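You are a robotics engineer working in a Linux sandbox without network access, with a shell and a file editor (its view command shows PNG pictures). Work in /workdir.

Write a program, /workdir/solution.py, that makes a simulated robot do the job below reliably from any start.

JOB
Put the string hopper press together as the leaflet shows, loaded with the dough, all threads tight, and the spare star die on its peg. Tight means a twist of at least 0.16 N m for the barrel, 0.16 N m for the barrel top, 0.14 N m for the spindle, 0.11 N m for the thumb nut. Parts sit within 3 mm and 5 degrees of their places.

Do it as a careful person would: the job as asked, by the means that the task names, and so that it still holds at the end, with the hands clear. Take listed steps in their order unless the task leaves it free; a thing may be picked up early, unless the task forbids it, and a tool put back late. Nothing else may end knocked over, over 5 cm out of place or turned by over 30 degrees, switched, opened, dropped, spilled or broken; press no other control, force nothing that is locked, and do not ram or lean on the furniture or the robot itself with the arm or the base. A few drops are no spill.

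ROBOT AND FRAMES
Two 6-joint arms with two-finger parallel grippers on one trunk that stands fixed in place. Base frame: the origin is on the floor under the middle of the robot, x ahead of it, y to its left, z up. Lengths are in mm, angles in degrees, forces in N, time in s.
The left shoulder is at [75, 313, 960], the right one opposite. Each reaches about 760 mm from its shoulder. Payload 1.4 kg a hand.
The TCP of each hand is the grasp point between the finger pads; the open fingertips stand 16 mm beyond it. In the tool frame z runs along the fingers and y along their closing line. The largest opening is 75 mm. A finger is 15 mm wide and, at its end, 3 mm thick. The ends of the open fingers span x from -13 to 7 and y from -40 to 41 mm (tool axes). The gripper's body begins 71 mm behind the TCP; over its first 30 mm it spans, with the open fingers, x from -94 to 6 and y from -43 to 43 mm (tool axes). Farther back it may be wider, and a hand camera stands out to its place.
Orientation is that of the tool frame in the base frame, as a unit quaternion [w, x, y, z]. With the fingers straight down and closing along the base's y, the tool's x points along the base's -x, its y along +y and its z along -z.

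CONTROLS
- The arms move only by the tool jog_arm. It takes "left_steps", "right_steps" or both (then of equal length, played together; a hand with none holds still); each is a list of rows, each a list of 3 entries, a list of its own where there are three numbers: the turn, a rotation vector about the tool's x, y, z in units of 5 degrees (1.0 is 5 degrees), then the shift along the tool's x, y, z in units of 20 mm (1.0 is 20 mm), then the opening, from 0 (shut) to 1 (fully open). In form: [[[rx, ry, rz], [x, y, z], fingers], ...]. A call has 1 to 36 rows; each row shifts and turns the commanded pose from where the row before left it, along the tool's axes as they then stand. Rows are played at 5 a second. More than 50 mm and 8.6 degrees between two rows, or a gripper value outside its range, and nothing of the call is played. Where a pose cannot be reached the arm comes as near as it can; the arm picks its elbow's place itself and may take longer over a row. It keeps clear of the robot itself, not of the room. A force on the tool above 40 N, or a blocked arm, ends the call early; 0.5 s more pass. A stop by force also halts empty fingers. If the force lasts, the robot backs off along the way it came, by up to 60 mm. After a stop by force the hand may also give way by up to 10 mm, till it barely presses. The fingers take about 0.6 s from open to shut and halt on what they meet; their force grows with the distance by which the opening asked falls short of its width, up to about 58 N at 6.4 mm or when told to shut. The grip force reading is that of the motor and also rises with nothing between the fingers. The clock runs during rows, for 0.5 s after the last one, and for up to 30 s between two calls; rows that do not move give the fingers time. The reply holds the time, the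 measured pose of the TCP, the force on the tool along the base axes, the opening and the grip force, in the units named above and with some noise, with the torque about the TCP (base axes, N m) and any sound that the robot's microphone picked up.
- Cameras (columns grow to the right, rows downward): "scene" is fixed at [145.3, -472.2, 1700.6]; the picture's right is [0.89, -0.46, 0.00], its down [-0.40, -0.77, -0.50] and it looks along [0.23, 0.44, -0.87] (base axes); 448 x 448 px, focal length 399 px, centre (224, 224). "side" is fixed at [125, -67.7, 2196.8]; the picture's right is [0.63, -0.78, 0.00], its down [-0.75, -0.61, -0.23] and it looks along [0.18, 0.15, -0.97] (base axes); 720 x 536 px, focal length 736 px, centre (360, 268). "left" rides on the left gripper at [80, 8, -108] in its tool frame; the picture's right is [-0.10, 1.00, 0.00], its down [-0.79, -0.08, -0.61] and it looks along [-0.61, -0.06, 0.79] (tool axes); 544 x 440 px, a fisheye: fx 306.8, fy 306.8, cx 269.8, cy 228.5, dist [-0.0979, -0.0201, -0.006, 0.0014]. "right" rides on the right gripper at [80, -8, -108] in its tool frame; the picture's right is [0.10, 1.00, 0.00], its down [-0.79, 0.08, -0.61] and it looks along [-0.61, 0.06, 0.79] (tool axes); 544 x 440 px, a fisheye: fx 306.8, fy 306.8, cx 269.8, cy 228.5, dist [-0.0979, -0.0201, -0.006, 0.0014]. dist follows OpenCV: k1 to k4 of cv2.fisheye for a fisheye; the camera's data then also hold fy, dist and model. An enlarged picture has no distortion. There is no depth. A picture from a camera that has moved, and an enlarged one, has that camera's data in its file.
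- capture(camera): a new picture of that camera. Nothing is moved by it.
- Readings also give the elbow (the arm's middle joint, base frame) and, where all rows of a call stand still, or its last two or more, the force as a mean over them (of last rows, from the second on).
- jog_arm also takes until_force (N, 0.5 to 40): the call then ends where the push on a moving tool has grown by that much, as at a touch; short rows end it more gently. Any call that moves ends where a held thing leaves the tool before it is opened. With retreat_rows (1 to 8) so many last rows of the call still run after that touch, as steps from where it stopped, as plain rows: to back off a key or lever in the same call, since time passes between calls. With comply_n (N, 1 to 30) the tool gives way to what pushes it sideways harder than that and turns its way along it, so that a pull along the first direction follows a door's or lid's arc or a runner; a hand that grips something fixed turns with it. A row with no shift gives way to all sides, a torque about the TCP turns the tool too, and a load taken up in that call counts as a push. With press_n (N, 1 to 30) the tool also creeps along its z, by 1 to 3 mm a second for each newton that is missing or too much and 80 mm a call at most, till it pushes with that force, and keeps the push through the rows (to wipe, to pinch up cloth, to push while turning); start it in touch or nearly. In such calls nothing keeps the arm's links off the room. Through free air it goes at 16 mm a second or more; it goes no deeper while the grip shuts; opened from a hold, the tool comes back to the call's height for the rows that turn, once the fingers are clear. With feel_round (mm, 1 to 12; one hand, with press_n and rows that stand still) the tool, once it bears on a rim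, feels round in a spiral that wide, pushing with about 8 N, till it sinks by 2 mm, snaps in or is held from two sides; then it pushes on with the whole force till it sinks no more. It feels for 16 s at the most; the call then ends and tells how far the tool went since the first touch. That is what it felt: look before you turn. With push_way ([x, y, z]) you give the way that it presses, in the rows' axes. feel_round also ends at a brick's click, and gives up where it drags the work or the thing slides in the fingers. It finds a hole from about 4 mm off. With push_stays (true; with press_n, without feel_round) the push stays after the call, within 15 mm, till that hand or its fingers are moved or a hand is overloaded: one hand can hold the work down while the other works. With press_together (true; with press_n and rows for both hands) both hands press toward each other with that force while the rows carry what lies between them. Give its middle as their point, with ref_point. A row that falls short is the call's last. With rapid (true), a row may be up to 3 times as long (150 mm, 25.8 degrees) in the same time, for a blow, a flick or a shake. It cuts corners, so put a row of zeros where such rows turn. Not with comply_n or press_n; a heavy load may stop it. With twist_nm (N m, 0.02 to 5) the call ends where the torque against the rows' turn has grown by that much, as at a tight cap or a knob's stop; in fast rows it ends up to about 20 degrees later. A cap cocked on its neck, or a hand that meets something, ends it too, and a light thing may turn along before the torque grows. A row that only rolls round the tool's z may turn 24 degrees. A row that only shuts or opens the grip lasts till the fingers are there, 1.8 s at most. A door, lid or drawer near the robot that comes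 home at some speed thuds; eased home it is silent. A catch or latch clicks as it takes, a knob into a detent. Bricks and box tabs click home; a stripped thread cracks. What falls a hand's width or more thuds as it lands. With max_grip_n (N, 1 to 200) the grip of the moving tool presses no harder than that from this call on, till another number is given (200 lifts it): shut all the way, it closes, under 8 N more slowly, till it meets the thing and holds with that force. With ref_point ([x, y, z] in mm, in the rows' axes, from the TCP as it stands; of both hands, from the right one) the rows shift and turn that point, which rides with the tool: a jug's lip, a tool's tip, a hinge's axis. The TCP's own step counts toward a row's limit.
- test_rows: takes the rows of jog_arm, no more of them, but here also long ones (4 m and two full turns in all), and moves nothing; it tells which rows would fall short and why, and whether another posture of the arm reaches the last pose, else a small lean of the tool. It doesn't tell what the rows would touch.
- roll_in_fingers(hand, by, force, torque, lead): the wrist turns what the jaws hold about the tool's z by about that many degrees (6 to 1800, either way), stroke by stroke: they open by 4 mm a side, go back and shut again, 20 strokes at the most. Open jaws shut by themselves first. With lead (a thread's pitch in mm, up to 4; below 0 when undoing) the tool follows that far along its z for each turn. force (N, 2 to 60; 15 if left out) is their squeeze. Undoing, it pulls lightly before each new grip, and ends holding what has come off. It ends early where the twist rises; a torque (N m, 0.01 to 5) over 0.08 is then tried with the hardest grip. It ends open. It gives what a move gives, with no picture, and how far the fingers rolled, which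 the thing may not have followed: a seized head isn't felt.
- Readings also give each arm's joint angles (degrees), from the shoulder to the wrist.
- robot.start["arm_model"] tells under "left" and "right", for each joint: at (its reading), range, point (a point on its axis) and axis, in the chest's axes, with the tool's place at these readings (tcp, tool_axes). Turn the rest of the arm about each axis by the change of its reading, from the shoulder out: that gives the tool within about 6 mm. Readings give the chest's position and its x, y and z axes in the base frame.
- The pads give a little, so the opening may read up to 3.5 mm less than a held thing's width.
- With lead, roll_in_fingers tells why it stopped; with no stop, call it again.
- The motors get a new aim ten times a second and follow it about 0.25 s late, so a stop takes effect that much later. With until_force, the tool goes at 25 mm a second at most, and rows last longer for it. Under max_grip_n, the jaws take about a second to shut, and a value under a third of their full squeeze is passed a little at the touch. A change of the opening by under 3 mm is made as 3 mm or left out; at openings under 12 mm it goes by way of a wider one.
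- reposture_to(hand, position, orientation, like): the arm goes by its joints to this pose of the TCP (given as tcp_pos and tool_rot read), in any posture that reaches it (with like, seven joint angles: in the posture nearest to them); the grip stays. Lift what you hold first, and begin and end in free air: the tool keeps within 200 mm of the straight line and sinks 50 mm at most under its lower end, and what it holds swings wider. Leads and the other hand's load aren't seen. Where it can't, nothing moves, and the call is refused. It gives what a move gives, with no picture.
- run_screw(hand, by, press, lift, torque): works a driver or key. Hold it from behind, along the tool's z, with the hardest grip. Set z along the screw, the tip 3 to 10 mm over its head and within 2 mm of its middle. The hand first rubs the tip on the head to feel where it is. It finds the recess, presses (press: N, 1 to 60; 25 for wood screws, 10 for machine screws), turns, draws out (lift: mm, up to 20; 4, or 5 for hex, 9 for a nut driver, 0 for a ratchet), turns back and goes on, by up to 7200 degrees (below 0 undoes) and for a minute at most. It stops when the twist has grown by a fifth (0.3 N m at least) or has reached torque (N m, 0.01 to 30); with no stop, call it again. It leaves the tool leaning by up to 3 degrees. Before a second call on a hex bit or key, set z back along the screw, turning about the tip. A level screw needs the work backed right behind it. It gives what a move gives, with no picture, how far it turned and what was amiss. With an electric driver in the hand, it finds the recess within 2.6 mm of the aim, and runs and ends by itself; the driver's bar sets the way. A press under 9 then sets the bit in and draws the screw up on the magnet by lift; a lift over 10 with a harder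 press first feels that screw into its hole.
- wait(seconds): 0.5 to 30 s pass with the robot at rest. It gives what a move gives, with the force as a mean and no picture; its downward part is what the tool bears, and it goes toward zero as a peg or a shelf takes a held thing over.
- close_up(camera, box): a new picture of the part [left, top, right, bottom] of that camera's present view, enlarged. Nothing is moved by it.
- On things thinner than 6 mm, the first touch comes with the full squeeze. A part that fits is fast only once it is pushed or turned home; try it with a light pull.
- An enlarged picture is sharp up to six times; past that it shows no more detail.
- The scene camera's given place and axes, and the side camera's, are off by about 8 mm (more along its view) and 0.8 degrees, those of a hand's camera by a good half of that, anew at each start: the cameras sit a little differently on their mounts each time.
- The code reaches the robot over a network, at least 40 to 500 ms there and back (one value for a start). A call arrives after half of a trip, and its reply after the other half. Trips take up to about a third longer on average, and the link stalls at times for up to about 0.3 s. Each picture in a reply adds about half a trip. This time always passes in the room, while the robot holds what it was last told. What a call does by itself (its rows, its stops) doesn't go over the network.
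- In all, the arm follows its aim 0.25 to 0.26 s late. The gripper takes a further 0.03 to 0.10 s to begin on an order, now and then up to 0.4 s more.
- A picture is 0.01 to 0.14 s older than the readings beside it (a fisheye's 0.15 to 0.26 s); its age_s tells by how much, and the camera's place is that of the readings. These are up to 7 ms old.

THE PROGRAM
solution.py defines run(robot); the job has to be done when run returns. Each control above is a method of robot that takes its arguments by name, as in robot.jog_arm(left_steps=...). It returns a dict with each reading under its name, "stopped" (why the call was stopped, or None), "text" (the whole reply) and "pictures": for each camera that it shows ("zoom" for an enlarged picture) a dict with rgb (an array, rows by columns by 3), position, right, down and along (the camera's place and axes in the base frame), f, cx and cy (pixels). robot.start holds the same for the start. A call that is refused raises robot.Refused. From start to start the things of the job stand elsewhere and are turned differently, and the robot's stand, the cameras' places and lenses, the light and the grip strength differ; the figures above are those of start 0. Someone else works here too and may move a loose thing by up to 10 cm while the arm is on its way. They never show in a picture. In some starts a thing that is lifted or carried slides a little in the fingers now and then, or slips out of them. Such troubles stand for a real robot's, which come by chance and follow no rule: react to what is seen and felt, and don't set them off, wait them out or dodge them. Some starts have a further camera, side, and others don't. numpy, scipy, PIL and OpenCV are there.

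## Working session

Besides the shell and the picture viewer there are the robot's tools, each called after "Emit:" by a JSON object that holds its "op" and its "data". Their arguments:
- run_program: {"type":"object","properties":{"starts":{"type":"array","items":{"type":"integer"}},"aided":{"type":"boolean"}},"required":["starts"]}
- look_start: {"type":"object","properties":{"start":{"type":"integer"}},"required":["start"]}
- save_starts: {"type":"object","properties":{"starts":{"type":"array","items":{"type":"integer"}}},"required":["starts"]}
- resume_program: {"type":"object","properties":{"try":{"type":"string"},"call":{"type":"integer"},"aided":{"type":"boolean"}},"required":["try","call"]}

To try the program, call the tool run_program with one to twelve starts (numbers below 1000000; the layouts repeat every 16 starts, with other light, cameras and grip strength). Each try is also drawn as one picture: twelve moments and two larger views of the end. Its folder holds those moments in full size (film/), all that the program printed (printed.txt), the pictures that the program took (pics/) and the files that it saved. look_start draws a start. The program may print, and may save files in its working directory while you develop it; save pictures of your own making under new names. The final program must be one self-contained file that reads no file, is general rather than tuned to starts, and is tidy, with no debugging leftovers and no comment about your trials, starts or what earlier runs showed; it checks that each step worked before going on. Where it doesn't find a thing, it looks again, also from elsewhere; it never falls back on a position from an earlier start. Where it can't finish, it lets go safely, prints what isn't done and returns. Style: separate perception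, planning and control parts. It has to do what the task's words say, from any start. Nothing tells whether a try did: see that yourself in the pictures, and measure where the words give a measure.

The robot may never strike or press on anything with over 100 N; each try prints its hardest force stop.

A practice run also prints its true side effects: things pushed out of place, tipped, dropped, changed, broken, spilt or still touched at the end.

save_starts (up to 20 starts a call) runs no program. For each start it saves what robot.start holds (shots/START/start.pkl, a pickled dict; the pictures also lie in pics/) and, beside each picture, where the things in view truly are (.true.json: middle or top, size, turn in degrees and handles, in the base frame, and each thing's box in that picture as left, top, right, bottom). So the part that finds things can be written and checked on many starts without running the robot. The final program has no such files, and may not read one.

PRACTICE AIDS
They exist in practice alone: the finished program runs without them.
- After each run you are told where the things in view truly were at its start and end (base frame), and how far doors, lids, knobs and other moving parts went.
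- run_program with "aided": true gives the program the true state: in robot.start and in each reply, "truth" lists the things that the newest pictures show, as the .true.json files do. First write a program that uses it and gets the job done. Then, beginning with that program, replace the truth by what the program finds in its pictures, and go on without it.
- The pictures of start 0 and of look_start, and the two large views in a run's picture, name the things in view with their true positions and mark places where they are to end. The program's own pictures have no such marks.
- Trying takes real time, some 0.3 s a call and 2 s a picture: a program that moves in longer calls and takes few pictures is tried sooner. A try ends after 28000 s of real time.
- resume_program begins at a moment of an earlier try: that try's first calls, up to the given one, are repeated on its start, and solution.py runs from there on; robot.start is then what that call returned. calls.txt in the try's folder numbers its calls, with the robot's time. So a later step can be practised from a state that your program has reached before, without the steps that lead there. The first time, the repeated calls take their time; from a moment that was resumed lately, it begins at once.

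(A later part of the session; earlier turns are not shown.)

View /workdir/runs/002_start0/film.png

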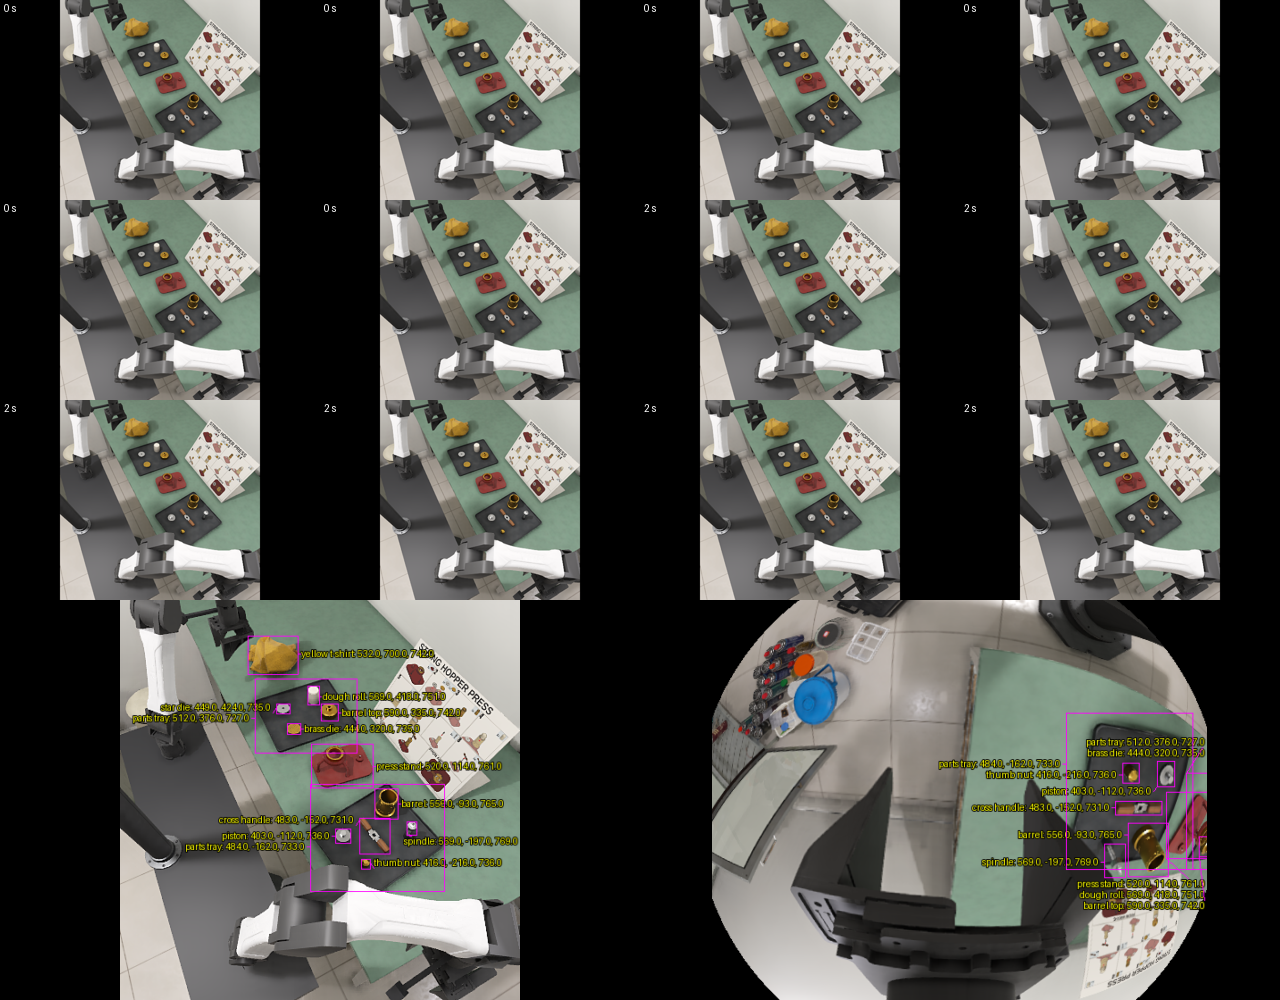

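View /workdir/runs/002_start0/pics/001_zoom.png

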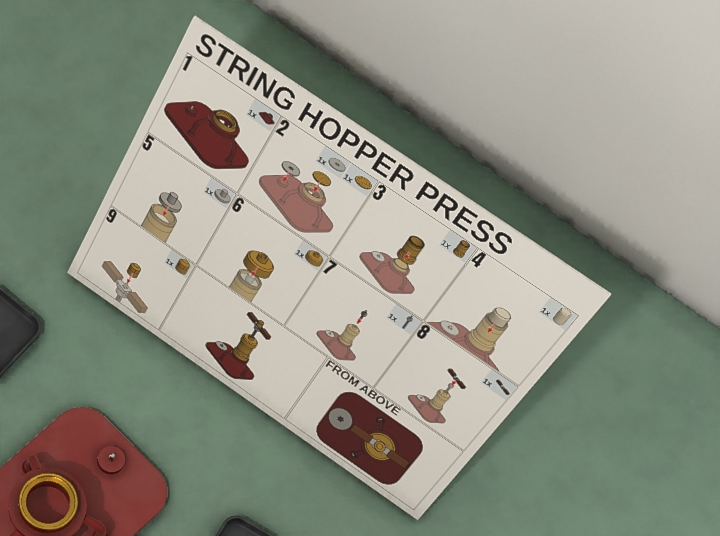

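View /workdir/runs/002_start0/pics/008_zoom.png

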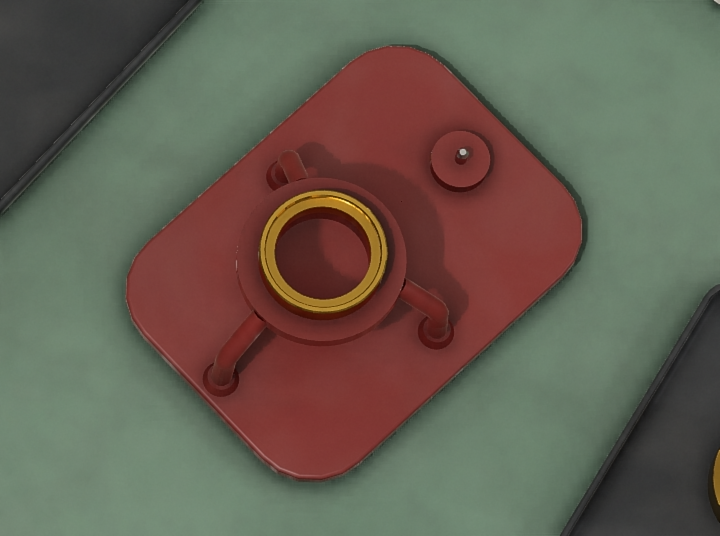

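View /workdir/runs/002_start0/pics/009_zoom.png

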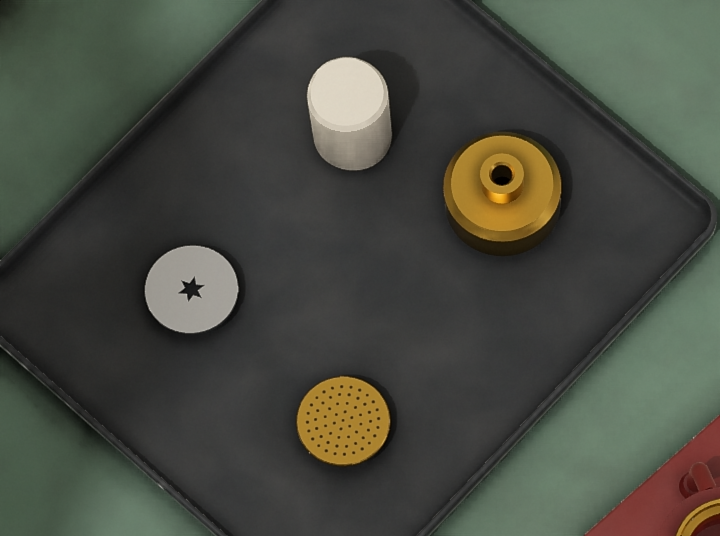

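View /workdir/runs/002_start0/pics/010_zoom.png

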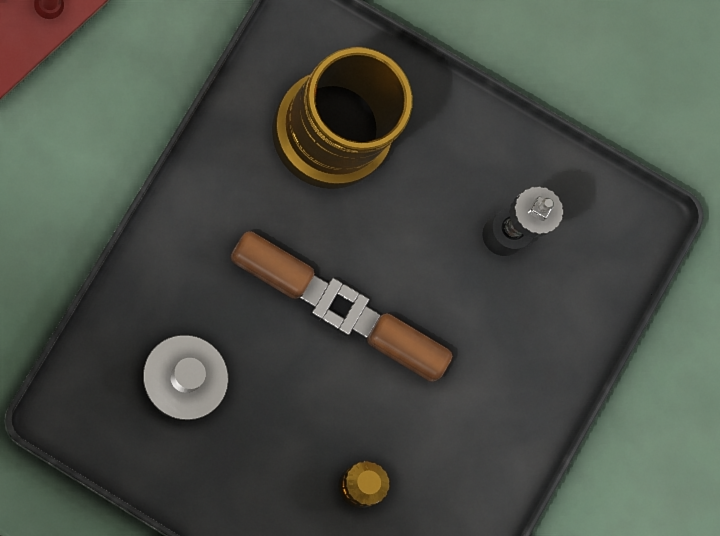

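```bash
cd /workdir; mkdir -p dev; cat > dev/leaf.py <<'EOF'
import cv2, json, numpy as np
d='runs/002_start0/pics/'
c1=json.load(open(d+'001_zoom.json'))
src=np.float32([[195,17],[610,293],[416,519],[68,272]])
W,H=1800,1300
dst=np.float32([[0,0],[W,0],[W,H],[0,H]])
Hm=cv2.getPerspectiveTransform(src,dst)
K=lambda c:np.array([[c['f'],0,c['cx']],[0,c['f'],c['cy']],[0,0,1]])
out=cv2.warpPerspective(cv2.imread(d+'001_zoom.png'),Hm,(W,H),flags=cv2.INTER_CUBIC)
for i in range(2,8):
    c=json.load(open(d+'%03d_zoom.json'%i)); im=cv2.imread(d+'%03d_zoom.png'%i)
    M=Hm@K(c1)@np.linalg.inv(K(c))
    w=cv2.warpPerspective(im,M,(W,H),flags=cv2.INTER_CUBIC); m=cv2.warpPerspective(np.ones(im.shape[:2],np.uint8),M,(W,H),flags=cv2.INTER_NEAREST)
    m=cv2.erode(m,np.ones((7,7)))
    out[m>0]=w[m>0]
cv2.imwrite('dev/leaf.png',out)
import pickle,glob
for s in range(16):
    st=pickle.load(open(f'shots/{s}/start.pkl','rb'))
    T={}
    for f in glob.glob(f'shots/{s}/pics/*.true.json'):
        for t in json.load(open(f))['things']: T[(t['name'],tuple(t['centre']) if 'centre' in t else 0)]=t
    print(s, list(st['pictures']), st['left_tcp_pos'], st['right_tcp_pos'], st['chest position'], st['pictures']['scene']['position'],st['pictures']['scene']['f'],st['pictures']['scene']['rgb'].shape)
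    for k,t in T.items(): print('    ',t['name'],t.get('centre'),t.get('size'),t.get('yaw'),t.get('foot_top_z'))
EOF
python3 dev/leaf.py
```

```text
0 ['scene', 'right', 'left', 'side'] [309.2, 550.4, 950.6] [345.3, -501.1, 948.9] [0.1, 0.1, 959.9] [ 145.3 -472.2 1700.6] 398.6 (448, 448, 3)
     press stand [520.0, 114.0, 761.0] [184.0, 136.0, 82.0] 172.0 [720.0, 802.0]
     brass die [444.0, 320.0, 735.0] [47.0, 47.0, 3.0] -93.0 [734.0, 737.0]
     star die [449.0, 424.0, 735.0] [47.0, 47.0, 3.0] -93.0 [734.0, 737.0]
     dough roll [569.0, 418.0, 751.0] [41.0, 41.0, 54.0] -93.0 [724.0, 778.0]
     piston [403.0, -112.0, 736.0] [43.0, 43.0, 24.0] -83.0 [724.0, 748.0]
     cross handle [483.0, -152.0, 731.0] [124.0, 22.0, 15.0] -83.0 [724.0, 739.0]
     barrel [556.0, -93.0, 765.0] [62.0, 62.0, 82.0] -83.0 [724.0, 806.0]
     barrel top [590.0, 335.0, 742.0] [61.0, 61.0, 36.0] -64.0 [724.0, 760.0]
     spindle [569.0, -197.0, 769.0] [24.0, 24.0, 90.0] -83.0 [724.0, 814.0]
     thumb nut [416.0, -216.0, 736.0] [22.0, 22.0, 24.0] -83.0 [724.0, 748.0]
     yellow t-shirt [532.0, 700.0, 742.0] None None None
     parts tray [512.0, 376.0, 727.0] [260.0, 300.0, 14.0] -93.0 [720.0, 734.0]
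     parts tray [484.0, -162.0, 733.0] [260.0, 300.0, 26.0] -83.0 [720.0, 746.0]
1 ['scene', 'right', 'left', 'side'] [361.5, 154.7, 948.3] [291.0, -163.3, 1011.3] [-0.0, 0.1, 960.3] [ 775.9 -559.7 1336.8] 426.5 (448, 448, 3)
     press stand [513.0, 50.0, 761.0] [184.0, 136.0, 82.0] -79.0 [720.0, 802.0]
     brass die [312.0, 243.0, 735.0] [47.0, 47.0, 3.0] -87.0 [734.0, 737.0]
     star die [307.0, 348.0, 735.0] [47.0, 47.0, 3.0] -87.0 [734.0, 737.0]
     dough roll [386.0, 327.0, 751.0] [41.0, 41.0, 54.0] -103.0 [724.0, 778.0]
     piston [303.0, -156.0, 736.0] [43.0, 43.0, 24.0] -88.0 [724.0, 748.0]
     cross handle [380.0, -203.0, 731.0] [124.0, 22.0, 15.0] -88.0 [724.0, 739.0]
     barrel [457.0, -150.0, 765.0] [62.0, 62.0, 82.0] -88.0 [724.0, 806.0]
     barrel top [432.0, 233.0, 742.0] [61.0, 61.0, 36.0] 72.0 [724.0, 760.0]
     spindle [462.0, -255.0, 769.0] [24.0, 24.0, 90.0] -88.0 [724.0, 814.0]
     thumb nut [307.0, -261.0, 736.0] [22.0, 22.0, 24.0] -88.0 [724.0, 748.0]
     parts tray [374.0, 306.0, 727.0] [260.0, 300.0, 14.0] -87.0 [720.0, 734.0]
     parts tray [380.0, -213.0, 733.0] [260.0, 300.0, 26.0] -88.0 [720.0, 746.0]
     leaflet [720.0, 109.0, 853.0] [420.0, 193.0, 265.0] -92.0 [720.0, 985.0]
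2 ['scene', 'right', 'left', 'side'] [267.5, 451.8, 1011.6] [363.3, -155.8, 948.9] [-0.2, 0.2, 959.9] [  96.  -531.4 1896.6] 565.4 (448, 448, 3)
     press stand [490.0, 51.0, 761.0] [184.0, 136.0, 82.0] 75.0 [720.0, 802.0]
     brass die [410.0, 252.0, 735.0] [47.0, 47.0, 3.0] -91.0 [734.0, 737.0]
     star die [411.0, 357.0, 735.0] [47.0, 47.0, 3.0] -91.0 [734.0, 737.0]
     dough roll [603.0, 370.0, 751.0] [41.0, 41.0, 54.0] 15.0 [724.0, 778.0]
     piston [386.0, -156.0, 736.0] [43.0, 43.0, 24.0] -92.0 [724.0, 748.0]
     cross handle [459.0, -208.0, 731.0] [124.0, 22.0, 15.0] -92.0 [724.0, 739.0]
     barrel [541.0, -160.0, 765.0] [62.0, 62.0, 82.0] -92.0 [724.0, 806.0]
     barrel top [563.0, 277.0, 742.0] [61.0, 61.0, 36.0] 123.0 [724.0, 760.0]
     spindle [538.0, -265.0, 769.0] [24.0, 24.0, 90.0] -92.0 [724.0, 814.0]
     thumb nut [383.0, -260.0, 736.0] [22.0, 22.0, 24.0] -92.0 [724.0, 748.0]
     parts tray [459.0, -218.0, 733.0] [260.0, 300.0, 26.0] -92.0 [720.0, 746.0]
     parts tray [476.0, 311.0, 727.0] [260.0, 300.0, 14.0] -91.0 [720.0, 734.0]
     yellow t-shirt [532.0, 650.0, 742.0] None None None
3 ['scene', 'right', 'left', 'side'] [335.5, 513.2, 949.4] [348.8, -184.2, 953.1] [-0.0, -0.0, 960.1] [ -42.6 -518.8 1808.3] 604.3 (448, 448, 3)
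     press stand [533.0, 50.0, 761.0] [184.0, 136.0, 82.0] -33.0 [720.0, 802.0]
     brass die [496.0, 263.0, 735.0] [47.0, 47.0, 3.0] -86.0 [734.0, 737.0]
     star die [488.0, 367.0, 735.0] [47.0, 47.0, 3.0] -86.0 [734.0, 737.0]
     dough roll [564.0, 280.0, 751.0] [41.0, 41.0, 54.0] -79.0 [724.0, 778.0]
     piston [434.0, -164.0, 736.0] [43.0, 43.0, 24.0] -88.0 [724.0, 748.0]
     cross handle [511.0, -210.0, 731.0] [124.0, 22.0, 15.0] -88.0 [724.0, 739.0]
     barrel [589.0, -157.0, 765.0] [62.0, 62.0, 82.0] -88.0 [724.0, 806.0]
     barrel top [652.0, 296.0, 742.0] [61.0, 61.0, 36.0] -42.0 [724.0, 760.0]
     spindle [594.0, -262.0, 769.0] [24.0, 24.0, 90.0] -88.0 [724.0, 814.0]
     thumb nut [439.0, -269.0, 736.0] [22.0, 22.0, 24.0] -88.0 [724.0, 748.0]
     parts tray [512.0, -220.0, 733.0] [260.0, 300.0, 26.0] -88.0 [720.0, 746.0]
     yellow t-shirt [582.0, 650.0, 742.0] None None None
     parts tray [556.0, 328.0, 727.0] [260.0, 300.0, 14.0] -86.0 [720.0, 734.0]
4 ['scene', 'right', 'left', 'side'] [337.4, 267.3, 985.1] [320.7, -97.3, 949.0] [0.0, 0.1, 959.9] [ 731.4 -420.4 1487.9] 502.6 (448, 448, 3)
     press stand [437.0, 146.0, 761.0] [184.0, 136.0, 82.0] 25.0 [720.0, 802.0]
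     brass die [367.0, 351.0, 735.0] [47.0, 47.0, 3.0] -89.0 [734.0, 737.0]
     star die [366.0, 456.0, 735.0] [47.0, 47.0, 3.0] -89.0 [734.0, 737.0]
     dough roll [430.0, 410.0, 751.0] [41.0, 41.0, 54.0] -108.0 [724.0, 778.0]
     piston [365.0, -53.0, 736.0] [43.0, 43.0, 24.0] -90.0 [724.0, 748.0]
     cross handle [440.0, -104.0, 731.0] [124.0, 22.0, 15.0] -90.0 [724.0, 739.0]
     barrel [520.0, -54.0, 765.0] [62.0, 62.0, 82.0] -90.0 [724.0, 806.0]
     barrel top [526.0, 357.0, 742.0] [61.0, 61.0, 36.0] -63.0 [724.0, 760.0]
     spindle [519.0, -159.0, 769.0] [24.0, 24.0, 90.0] -90.0 [724.0, 814.0]
     thumb nut [364.0, -158.0, 736.0] [22.0, 22.0, 24.0] -90.0 [724.0, 748.0]
     parts tray [439.0, -114.0, 733.0] [260.0, 300.0, 26.0] -90.0 [720.0, 746.0]
     parts tray [431.0, 412.0, 727.0] [260.0, 300.0, 14.0] -89.0 [720.0, 734.0]
5 ['scene', 'right', 'left', 'side'] [321.3, 96.2, 948.8] [296.0, -557.3, 949.7] [0.1, 0.1, 960.0] [ 613.4 -929.4 1397.9] 571.9 (448, 448, 3)
     press stand [537.0, -7.0, 761.0] [184.0, 136.0, 82.0] -98.0 [720.0, 802.0]
     brass die [412.0, 218.0, 735.0] [47.0, 47.0, 3.0] -96.0 [734.0, 737.0]
     star die [422.0, 322.0, 735.0] [47.0, 47.0, 3.0] -96.0 [734.0, 737.0]
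     dough roll [499.0, 330.0, 751.0] [41.0, 41.0, 54.0] -174.0 [724.0, 778.0]
     piston [385.0, -200.0, 736.0] [43.0, 43.0, 24.0] -89.0 [724.0, 748.0]
     cross handle [461.0, -248.0, 731.0] [124.0, 22.0, 15.0] -89.0 [724.0, 739.0]
     barrel [539.0, -196.0, 765.0] [62.0, 62.0, 82.0] -89.0 [724.0, 806.0]
     barrel top [482.0, 238.0, 742.0] [61.0, 61.0, 36.0] -94.0 [724.0, 760.0]
     spindle [542.0, -301.0, 769.0] [24.0, 24.0, 90.0] -89.0 [724.0, 814.0]
     thumb nut [387.0, -305.0, 736.0] [22.0, 22.0, 24.0] -89.0 [724.0, 748.0]
     parts tray [482.0, 271.0, 727.0] [260.0, 300.0, 14.0] -96.0 [720.0, 734.0]
     parts tray [461.0, -258.0, 733.0] [260.0, 300.0, 26.0] -89.0 [720.0, 746.0]
6 ['scene', 'right', 'left', 'side'] [283.3, 177.9, 1023.2] [275.3, -444.8, 990.9] [0.0, -0.1, 960.0] [ 155.8 -579.6 1646. ] 536.6 (448, 448, 3)
     press stand [500.0, 110.0, 761.0] [184.0, 136.0, 82.0] 93.0 [720.0, 802.0]
     brass die [412.0, 320.0, 735.0] [47.0, 47.0, 3.0] -89.0 [734.0, 737.0]
     star die [411.0, 425.0, 735.0] [47.0, 47.0, 3.0] -89.0 [734.0, 737.0]
     dough roll [561.0, 414.0, 751.0] [41.0, 41.0, 54.0] -116.0 [724.0, 778.0]
     piston [393.0, -106.0, 736.0] [43.0, 43.0, 24.0] -88.0 [724.0, 748.0]
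     cross handle [469.0, -153.0, 731.0] [124.0, 22.0, 15.0] -88.0 [724.0, 739.0]
     barrel [547.0, -101.0, 765.0] [62.0, 62.0, 82.0] -88.0 [724.0, 806.0]
     barrel top [514.0, 323.0, 742.0] [61.0, 61.0, 36.0] -18.0 [724.0, 760.0]
     spindle [550.0, -206.0, 769.0] [24.0, 24.0, 90.0] -88.0 [724.0, 814.0]
     thumb nut [395.0, -211.0, 736.0] [22.0, 22.0, 24.0] -88.0 [724.0, 748.0]
     parts tray [477.0, 381.0, 727.0] [260.0, 300.0, 14.0] -89.0 [720.0, 734.0]
     parts tray [469.0, -163.0, 733.0] [260.0, 300.0, 26.0] -88.0 [720.0, 746.0]
7 ['scene', 'right', 'left', 'side'] [281.4, 432.2, 972.1] [319.6, -231.9, 948.1] [-0.1, -0.0, 960.1] [ 408.2 -463.9 1618.7] 443.3 (448, 448, 3)
     press stand [548.0, -3.0, 761.0] [184.0, 136.0, 82.0] 130.0 [720.0, 802.0]
     brass die [441.0, 221.0, 735.0] [47.0, 47.0, 3.0] -94.0 [734.0, 737.0]
     star die [449.0, 326.0, 735.0] [47.0, 47.0, 3.0] -94.0 [734.0, 737.0]
     dough roll [569.0, 316.0, 751.0] [41.0, 41.0, 54.0] -94.0 [724.0, 778.0]
     piston [403.0, -216.0, 736.0] [43.0, 43.0, 24.0] -89.0 [724.0, 748.0]
     cross handle [479.0, -264.0, 731.0] [124.0, 22.0, 15.0] -89.0 [724.0, 739.0]
     barrel [558.0, -213.0, 765.0] [62.0, 62.0, 82.0] -89.0 [724.0, 806.0]
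     barrel top [588.0, 246.0, 742.0] [61.0, 61.0, 36.0] -8.0 [724.0, 760.0]
     spindle [560.0, -318.0, 769.0] [24.0, 24.0, 90.0] -89.0 [724.0, 814.0]
     thumb nut [405.0, -321.0, 736.0] [22.0, 22.0, 24.0] -89.0 [724.0, 748.0]
     parts tray [479.0, -274.0, 733.0] [260.0, 300.0, 26.0] -89.0 [720.0, 746.0]
     parts tray [511.0, 276.0, 727.0] [260.0, 300.0, 14.0] -94.0 [720.0, 734.0]
     yellow t-shirt [532.0, 600.0, 742.0] None None None
8 ['scene', 'right', 'left', 'side'] [315.1, 116.0, 948.9] [261.8, -466.2, 974.3] [-0.0, 0.0, 959.8] [  894.7 -1012.7  1611.5] 615.4 (448, 448, 3)
     press stand [573.0, 78.0, 761.0] [184.0, 136.0, 82.0] 6.0 [720.0, 802.0]
     brass die [424.0, 261.0, 735.0] [47.0, 47.0, 3.0] -87.0 [734.0, 737.0]
     star die [419.0, 366.0, 735.0] [47.0, 47.0, 3.0] -87.0 [734.0, 737.0]
     dough roll [609.0, 389.0, 751.0] [41.0, 41.0, 54.0] -113.0 [724.0, 778.0]
     piston [403.0, -140.0, 736.0] [43.0, 43.0, 24.0] -96.0 [724.0, 748.0]
     cross handle [473.0, -198.0, 731.0] [124.0, 22.0, 15.0] -96.0 [724.0, 739.0]
     barrel [558.0, -156.0, 765.0] [62.0, 62.0, 82.0] -96.0 [724.0, 806.0]
     barrel top [518.0, 359.0, 742.0] [61.0, 61.0, 36.0] 180.0 [724.0, 760.0]
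     spindle [547.0, -260.0, 769.0] [24.0, 24.0, 90.0] -96.0 [724.0, 814.0]
     thumb nut [393.0, -245.0, 736.0] [22.0, 22.0, 24.0] -96.0 [724.0, 748.0]
     parts tray [486.0, 325.0, 727.0] [260.0, 300.0, 14.0] -87.0 [720.0, 734.0]
     parts tray [472.0, -208.0, 733.0] [260.0, 300.0, 26.0] -96.0 [720.0, 746.0]
9 ['scene', 'right', 'left', 'side'] [289.4, 167.6, 1016.7] [317.7, -101.1, 948.8] [-0.1, -0.1, 959.9] [ -79.7  748.5 1363.4] 404.6 (448, 448, 3)
     press stand [520.0, 152.0, 761.0] [184.0, 136.0, 82.0] -103.0 [720.0, 802.0]
     brass die [368.0, 375.0, 735.0] [47.0, 47.0, 3.0] -85.0 [734.0, 737.0]
     star die [359.0, 480.0, 735.0] [47.0, 47.0, 3.0] -85.0 [734.0, 737.0]
     dough roll [496.0, 453.0, 751.0] [41.0, 41.0, 54.0] 43.0 [724.0, 778.0]
     piston [335.0, -72.0, 736.0] [43.0, 43.0, 24.0] -81.0 [724.0, 748.0]
     cross handle [417.0, -111.0, 731.0] [124.0, 22.0, 15.0] -81.0 [724.0, 739.0]
     barrel [489.0, -49.0, 765.0] [62.0, 62.0, 82.0] -81.0 [724.0, 806.0]
     barrel top [456.0, 348.0, 742.0] [61.0, 61.0, 36.0] -107.0 [724.0, 760.0]
     spindle [504.0, -153.0, 769.0] [24.0, 24.0, 90.0] -81.0 [724.0, 814.0]
     thumb nut [351.0, -176.0, 736.0] [22.0, 22.0, 24.0] -81.0 [724.0, 748.0]
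     parts tray [418.0, -121.0, 733.0] [260.0, 300.0, 26.0] -81.0 [720.0, 746.0]
     parts tray [427.0, 441.0, 727.0] [260.0, 300.0, 14.0] -85.0 [720.0, 734.0]
10 ['scene', 'right', 'left', 'side'] [291.8, 416.2, 982.9] [324.5, -224.4, 986.9] [0.1, -0.0, 960.0] [ -91.6 -499.  1863.5] 578.2 (448, 448, 3)
     press stand [582.0, -41.0, 761.0] [184.0, 136.0, 82.0] -111.0 [720.0, 802.0]
     brass die [415.0, 155.0, 735.0] [47.0, 47.0, 3.0] -90.0 [734.0, 737.0]
     star die [415.0, 260.0, 735.0] [47.0, 47.0, 3.0] -90.0 [734.0, 737.0]
     dough roll [555.0, 287.0, 751.0] [41.0, 41.0, 54.0] -38.0 [724.0, 778.0]
     piston [400.0, -246.0, 736.0] [43.0, 43.0, 24.0] -88.0 [724.0, 748.0]
     cross handle [477.0, -293.0, 731.0] [124.0, 22.0, 15.0] -88.0 [724.0, 739.0]
     barrel [555.0, -240.0, 765.0] [62.0, 62.0, 82.0] -88.0 [724.0, 806.0]
     barrel top [590.0, 141.0, 742.0] [61.0, 61.0, 36.0] 56.0 [724.0, 760.0]
     spindle [559.0, -345.0, 769.0] [24.0, 24.0, 90.0] -88.0 [724.0, 814.0]
     thumb nut [404.0, -351.0, 736.0] [22.0, 22.0, 24.0] -88.0 [724.0, 748.0]
     parts tray [477.0, -303.0, 733.0] [260.0, 300.0, 26.0] -88.0 [720.0, 746.0]
     yellow t-shirt [532.0, 550.0, 742.0] None None None
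     parts tray [480.0, 215.0, 727.0] [260.0, 300.0, 14.0] -90.0 [720.0, 734.0]
11 ['scene', 'right', 'left', 'side'] [339.2, 201.2, 947.9] [362.7, -472.9, 948.6] [0.1, 0.0, 959.9] [ 723.5  718.2 1501.6] 399.4 (448, 448, 3)
     press stand [514.0, 171.0, 761.0] [184.0, 136.0, 82.0] 19.0 [720.0, 802.0]
     brass die [415.0, 355.0, 735.0] [47.0, 47.0, 3.0] -90.0 [734.0, 737.0]
     star die [415.0, 460.0, 735.0] [47.0, 47.0, 3.0] -90.0 [734.0, 737.0]
     dough roll [536.0, 488.0, 751.0] [41.0, 41.0, 54.0] 91.0 [724.0, 778.0]
     piston [410.0, -51.0, 736.0] [43.0, 43.0, 24.0] -89.0 [724.0, 748.0]
     cross handle [487.0, -99.0, 731.0] [124.0, 22.0, 15.0] -89.0 [724.0, 739.0]
     barrel [565.0, -47.0, 765.0] [62.0, 62.0, 82.0] -89.0 [724.0, 806.0]
     barrel top [530.0, 384.0, 742.0] [61.0, 61.0, 36.0] -80.0 [724.0, 760.0]
     spindle [568.0, -152.0, 769.0] [24.0, 24.0, 90.0] -89.0 [724.0, 814.0]
     thumb nut [413.0, -156.0, 736.0] [22.0, 22.0, 24.0] -89.0 [724.0, 748.0]
     parts tray [480.0, 415.0, 727.0] [260.0, 300.0, 14.0] -90.0 [720.0, 734.0]
     parts tray [487.0, -109.0, 733.0] [260.0, 300.0, 26.0] -89.0 [720.0, 746.0]
12 ['scene', 'right', 'left', 'side'] [314.5, 99.8, 948.6] [291.6, -162.3, 1007.4] [-0.2, -0.0, 960.1] [ 832.5 -469.2 1441.7] 457.8 (448, 448, 3)
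     press stand [497.0, 54.0, 761.0] [184.0, 136.0, 82.0] 124.0 [720.0, 802.0]
     brass die [365.0, 255.0, 735.0] [47.0, 47.0, 3.0] -90.0 [734.0, 737.0]
     star die [365.0, 360.0, 735.0] [47.0, 47.0, 3.0] -90.0 [734.0, 737.0]
     dough roll [523.0, 376.0, 751.0] [41.0, 41.0, 54.0] 178.0 [724.0, 778.0]
     piston [353.0, -154.0, 736.0] [43.0, 43.0, 24.0] -93.0 [724.0, 748.0]
     cross handle [425.0, -208.0, 731.0] [124.0, 22.0, 15.0] -93.0 [724.0, 739.0]
     barrel [508.0, -163.0, 765.0] [62.0, 62.0, 82.0] -93.0 [724.0, 806.0]
     barrel top [485.0, 255.0, 742.0] [61.0, 61.0, 36.0] -90.0 [724.0, 760.0]
     spindle [502.0, -268.0, 769.0] [24.0, 24.0, 90.0] -93.0 [724.0, 814.0]
     thumb nut [347.0, -258.0, 736.0] [22.0, 22.0, 24.0] -93.0 [724.0, 748.0]
     parts tray [424.0, -218.0, 733.0] [260.0, 300.0, 26.0] -93.0 [720.0, 746.0]
     parts tray [430.0, 315.0, 727.0] [260.0, 300.0, 14.0] -90.0 [720.0, 734.0]
13 ['scene', 'right', 'left', 'side'] [270.2, 46.1, 974.8] [300.5, -255.0, 973.6] [-0.1, 0.1, 960.0] [ 753.5 -453.7 1515.4] 494.6 (448, 448, 3)
     press stand [530.0, -40.0, 761.0] [184.0, 136.0, 82.0] 172.0 [720.0, 802.0]
     brass die [370.0, 173.0, 735.0] [47.0, 47.0, 3.0] -92.0 [734.0, 737.0]
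     star die [374.0, 278.0, 735.0] [47.0, 47.0, 3.0] -92.0 [734.0, 737.0]
     dough roll [471.0, 288.0, 751.0] [41.0, 41.0, 54.0] -18.0 [724.0, 778.0]
     piston [332.0, -216.0, 736.0] [43.0, 43.0, 24.0] -92.0 [724.0, 748.0]
     cross handle [405.0, -269.0, 731.0] [124.0, 22.0, 15.0] -92.0 [724.0, 739.0]
     barrel [487.0, -222.0, 765.0] [62.0, 62.0, 82.0] -92.0 [724.0, 806.0]
     barrel top [543.0, 153.0, 742.0] [61.0, 61.0, 36.0] -124.0 [724.0, 760.0]
     spindle [483.0, -327.0, 769.0] [24.0, 24.0, 90.0] -92.0 [724.0, 814.0]
     thumb nut [328.0, -321.0, 736.0] [22.0, 22.0, 24.0] -92.0 [724.0, 748.0]
     parts tray [405.0, -279.0, 733.0] [260.0, 300.0, 26.0] -92.0 [720.0, 746.0]
     parts tray [437.0, 231.0, 727.0] [260.0, 300.0, 14.0] -92.0 [720.0, 734.0]
14 ['scene', 'right', 'left', 'side'] [346.9, 191.5, 948.4] [340.2, -506.9, 949.8] [-0.0, -0.0, 960.0] [ 553.9 -877.  1944.2] 615.4 (448, 448, 3)
     press stand [543.0, 121.0, 761.0] [184.0, 136.0, 82.0] -176.0 [720.0, 802.0]
     brass die [439.0, 294.0, 735.0] [47.0, 47.0, 3.0] -88.0 [734.0, 737.0]
     star die [435.0, 399.0, 735.0] [47.0, 47.0, 3.0] -88.0 [734.0, 737.0]
     dough roll [508.0, 376.0, 751.0] [41.0, 41.0, 54.0] 164.0 [724.0, 778.0]
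     piston [398.0, -116.0, 736.0] [43.0, 43.0, 24.0] -89.0 [724.0, 748.0]
     cross handle [474.0, -165.0, 731.0] [124.0, 22.0, 15.0] -89.0 [724.0, 739.0]
     barrel [553.0, -114.0, 765.0] [62.0, 62.0, 82.0] -89.0 [724.0, 806.0]
     barrel top [586.0, 316.0, 742.0] [61.0, 61.0, 36.0] 177.0 [724.0, 760.0]
     spindle [555.0, -219.0, 769.0] [24.0, 24.0, 90.0] -89.0 [724.0, 814.0]
     thumb nut [400.0, -221.0, 736.0] [22.0, 22.0, 24.0] -89.0 [724.0, 748.0]
     parts tray [502.0, 357.0, 727.0] [260.0, 300.0, 14.0] -88.0 [720.0, 734.0]
     parts tray [474.0, -175.0, 733.0] [260.0, 300.0, 26.0] -89.0 [720.0, 746.0]
15 ['scene', 'right', 'left', 'side'] [362.9, 159.1, 949.4] [288.4, -169.2, 990.1] [-0.0, -0.0, 960.1] [ 751.9 -452.2 1521.1] 456.8 (448, 448, 3)
     press stand [529.0, 29.0, 761.0] [184.0, 136.0, 82.0] 8.0 [720.0, 802.0]
     brass die [357.0, 268.0, 735.0] [47.0, 47.0, 3.0] -89.0 [734.0, 737.0]
     star die [355.0, 373.0, 735.0] [47.0, 47.0, 3.0] -89.0 [734.0, 737.0]
     dough roll [465.0, 353.0, 751.0] [41.0, 41.0, 54.0] 18.0 [724.0, 778.0]
     piston [339.0, -168.0, 736.0] [43.0, 43.0, 24.0] -86.0 [724.0, 748.0]
     cross handle [417.0, -212.0, 731.0] [124.0, 22.0, 15.0] -86.0 [724.0, 739.0]
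     barrel [494.0, -157.0, 765.0] [62.0, 62.0, 82.0] -86.0 [724.0, 806.0]
     barrel top [477.0, 270.0, 742.0] [61.0, 61.0, 36.0] -89.0 [724.0, 760.0]
     spindle [501.0, -262.0, 769.0] [24.0, 24.0, 90.0] -86.0 [724.0, 814.0]
     thumb nut [346.0, -272.0, 736.0] [22.0, 22.0, 24.0] -86.0 [724.0, 748.0]
     parts tray [421.0, 329.0, 727.0] [260.0, 300.0, 14.0] -89.0 [720.0, 734.0]
     parts tray [418.0, -222.0, 733.0] [260.0, 300.0, 26.0] -86.0 [720.0, 746.0]
```

View /workdir/dev/leaf.png

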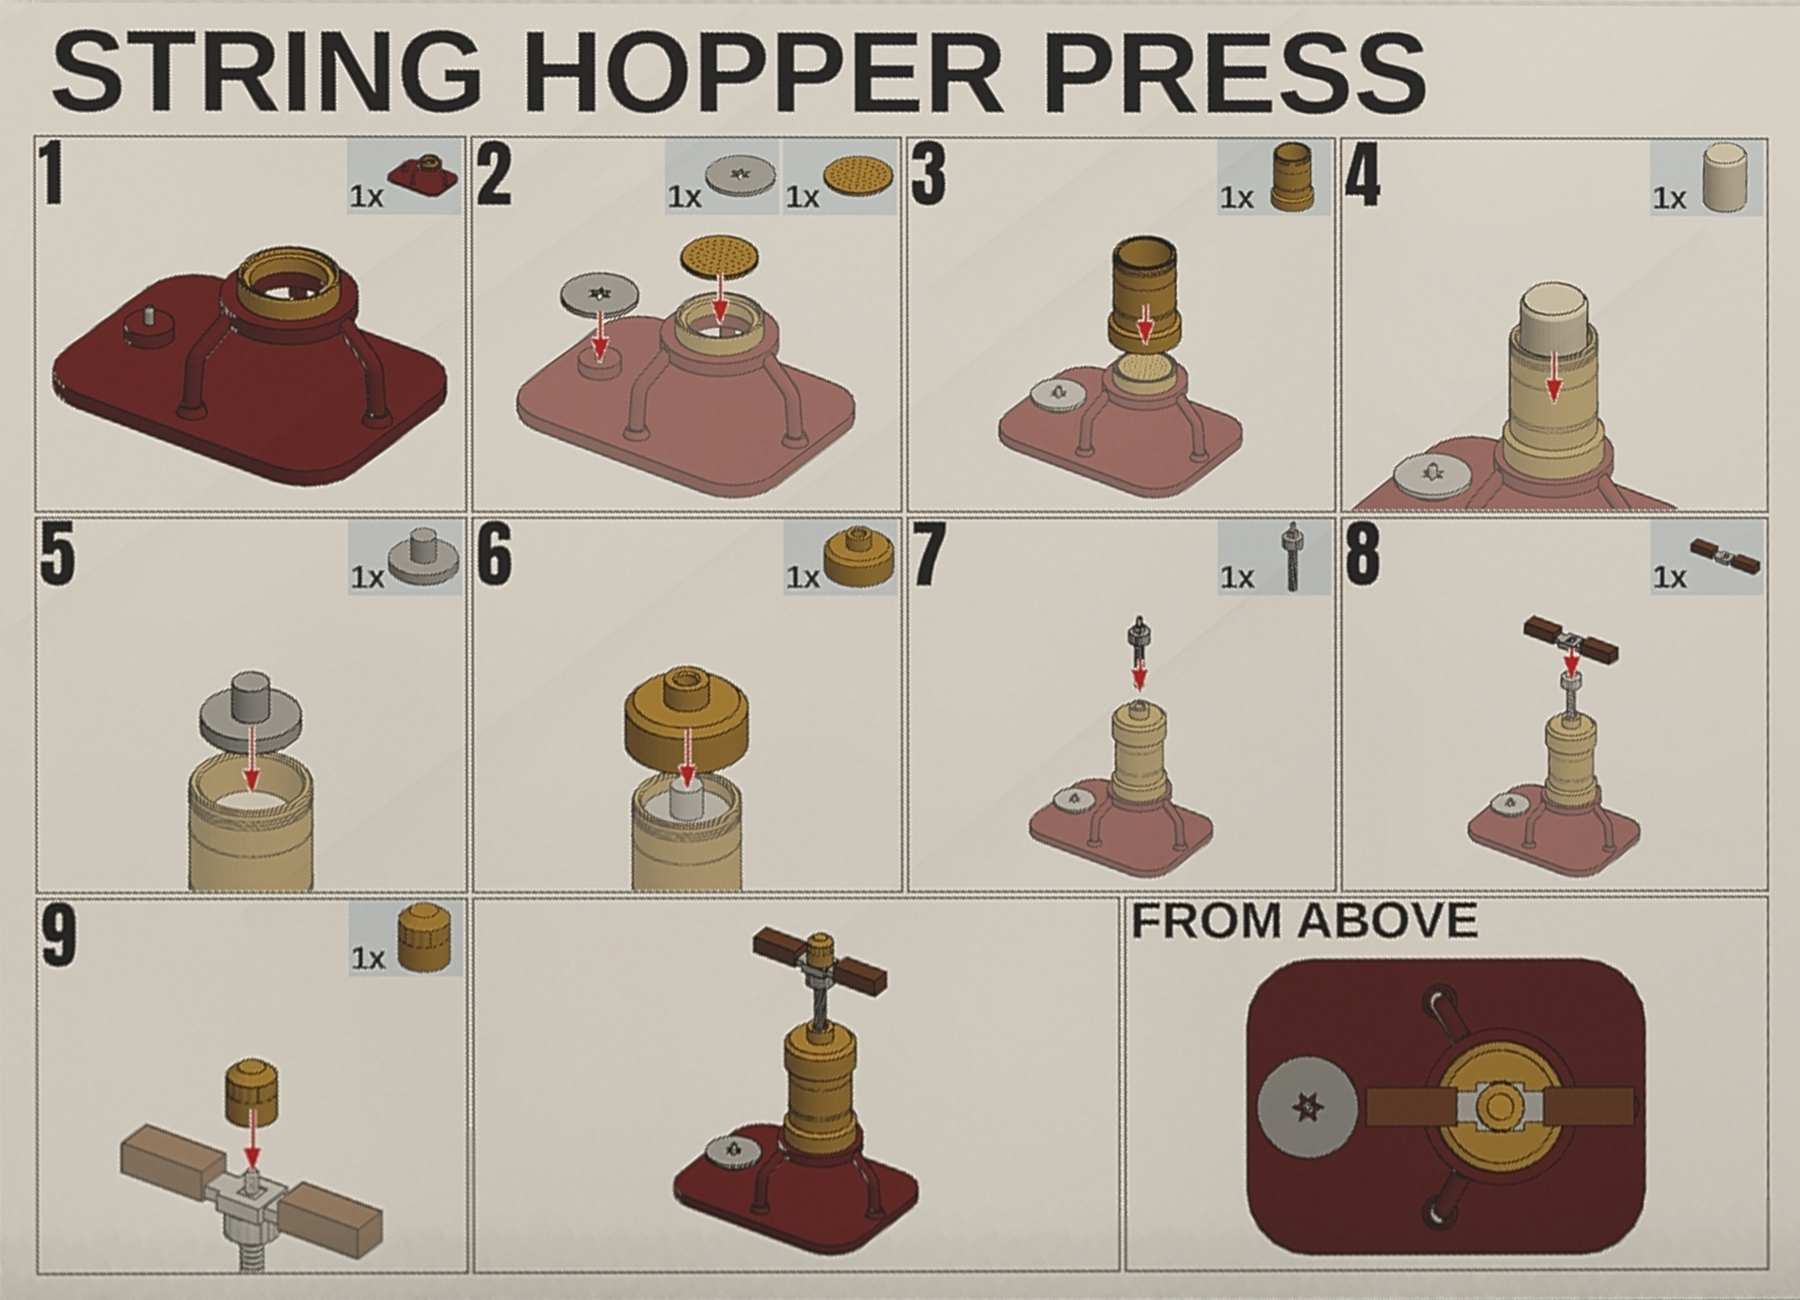

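```bash
cd /workdir; cat > dev/mont.py <<'EOF'
import cv2, numpy as np, sys
def mont(ims, n, w=None):
    if w: ims=[cv2.resize(i,(w,int(i.shape[0]*w/i.shape[1])),interpolation=cv2.INTER_AREA) for i in ims]
    H=max(i.shape[0] for i in ims); W=max(i.shape[1] for i in ims)
    out=np.zeros((H*((len(ims)+n-1)//n),W*n,3),np.uint8)
    for k,i in enumerate(ims): out[k//n*H:k//n*H+i.shape[0],k%n*W:k%n*W+i.shape[1]]=i
    return out
if __name__=='__main__':
    out=sys.argv[1]; n=int(sys.argv[2]); w=int(sys.argv[3])
    ims=[]
    for f in sys.argv[4:]:
        im=cv2.imread(f)
        if w: im=cv2.resize(im,(w,int(im.shape[0]*w/im.shape[1])),interpolation=cv2.INTER_AREA if w<im.shape[1] else cv2.INTER_CUBIC)
        cv2.putText(im,f.split('/')[-1][:-4],(3,14),0,0.45,(0,255,255),1); ims.append(im)
    cv2.imwrite(out,mont(ims,n))
EOF
python3 - <<'EOF'
import sys; sys.path.insert(0,'dev')
from mont import *
import pickle
S=[pickle.load(open(f'shots/{s}/start.pkl','rb')) for s in range(16)]
cv2.imwrite('dev/m_scene.png',mont([s['pictures']['scene']['rgb'][...,::-1] for s in S],4))
cv2.imwrite('dev/m_side.png',mont([s['pictures']['side']['rgb'][...,::-1] for s in S],4,480))
for s in S:
    p=s['pictures']['side']; print(p['position'],p['f'],p['rgb'].shape, [ (s['pictures'][h]['f'],s['pictures'][h]['cx'],s['pictures'][h]['cy'],s['pictures'][h].get('dist'),s['pictures'][h]['rgb'].shape) for h in ('left',)])
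EOF
```

```text
[ 125.   -67.7 2196.8] 736.3 (536, 720, 3) [(306.8, 269.8, 228.5, array([-0.0979, -0.0201, -0.006 ,  0.0014]), (440, 544, 3))]
[ 177.4  750.2 1387.5] 711.8 (536, 720, 3) [(306.8, 269.8, 228.5, array([-0.0979, -0.0201, -0.006 ,  0.0014]), (440, 544, 3))]
[ 276.4  332.7 1720.5] 591.0 (536, 720, 3) [(306.8, 269.8, 228.5, array([-0.0979, -0.0201, -0.006 ,  0.0014]), (440, 544, 3))]
[ 339.8  264.8 1754. ] 509.4 (536, 720, 3) [(306.8, 269.8, 228.5, array([-0.0979, -0.0201, -0.006 ,  0.0014]), (440, 544, 3))]
[ -588.1 -1105.8  2308.8] 736.3 (536, 720, 3) [(306.8, 269.8, 228.5, array([-0.0979, -0.0201, -0.006 ,  0.0014]), (440, 544, 3))]
[  96.1  138.8 2176.9] 683.5 (536, 720, 3) [(306.8, 269.8, 228.5, array([-0.0979, -0.0201, -0.006 ,  0.0014]), (440, 544, 3))]
[ 130.8  296.8 2170.7] 672.8 (536, 720, 3) [(306.8, 269.8, 228.5, array([-0.0979, -0.0201, -0.006 ,  0.0014]), (440, 544, 3))]
[ 192.9  118.1 1743.8] 553.0 (536, 720, 3) [(306.8, 269.8, 228.5, array([-0.0979, -0.0201, -0.006 ,  0.0014]), (440, 544, 3))]
[ 164.7  100.4 1797.9] 593.1 (536, 720, 3) [(306.8, 269.8, 228.5, array([-0.0979, -0.0201, -0.006 ,  0.0014]), (440, 544, 3))]
[  57.1  312.4 2083.5] 736.3 (536, 720, 3) [(306.8, 269.8, 228.5, array([-0.0979, -0.0201, -0.006 ,  0.0014]), (440, 544, 3))]
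[ 244.4  178.  1736. ] 467.5 (536, 720, 3) [(306.8, 269.8, 228.5, array([-0.0979, -0.0201, -0.006 ,  0.0014]), (440, 544, 3))]
[  42.9  131.3 2156.9] 736.3 (536, 720, 3) [(306.8, 269.8, 228.5, array([-0.0979, -0.0201, -0.006 ,  0.0014]), (440, 544, 3))]
[ 304.  -916.9 1620.4] 736.3 (536, 720, 3) [(306.8, 269.8, 228.5, array([-0.0979, -0.0201, -0.006 ,  0.0014]), (440, 544, 3))]
[ 136.7  155.9 2058. ] 736.3 (536, 720, 3) [(306.8, 269.8, 228.5, array([-0.0979, -0.0201, -0.006 ,  0.0014]), (440, 544, 3))]
[ 279.5   57.5 1881.2] 415.9 (536, 720, 3) [(306.8, 269.8, 228.5, array([-0.0979, -0.0201, -0.006 ,  0.0014]), (440, 544, 3))]
[ 218.4  267.  1745.4] 479.3 (536, 720, 3) [(306.8, 269.8, 228.5, array([-0.0979, -0.0201, -0.006 ,  0.0014]), (440, 544, 3))]
```

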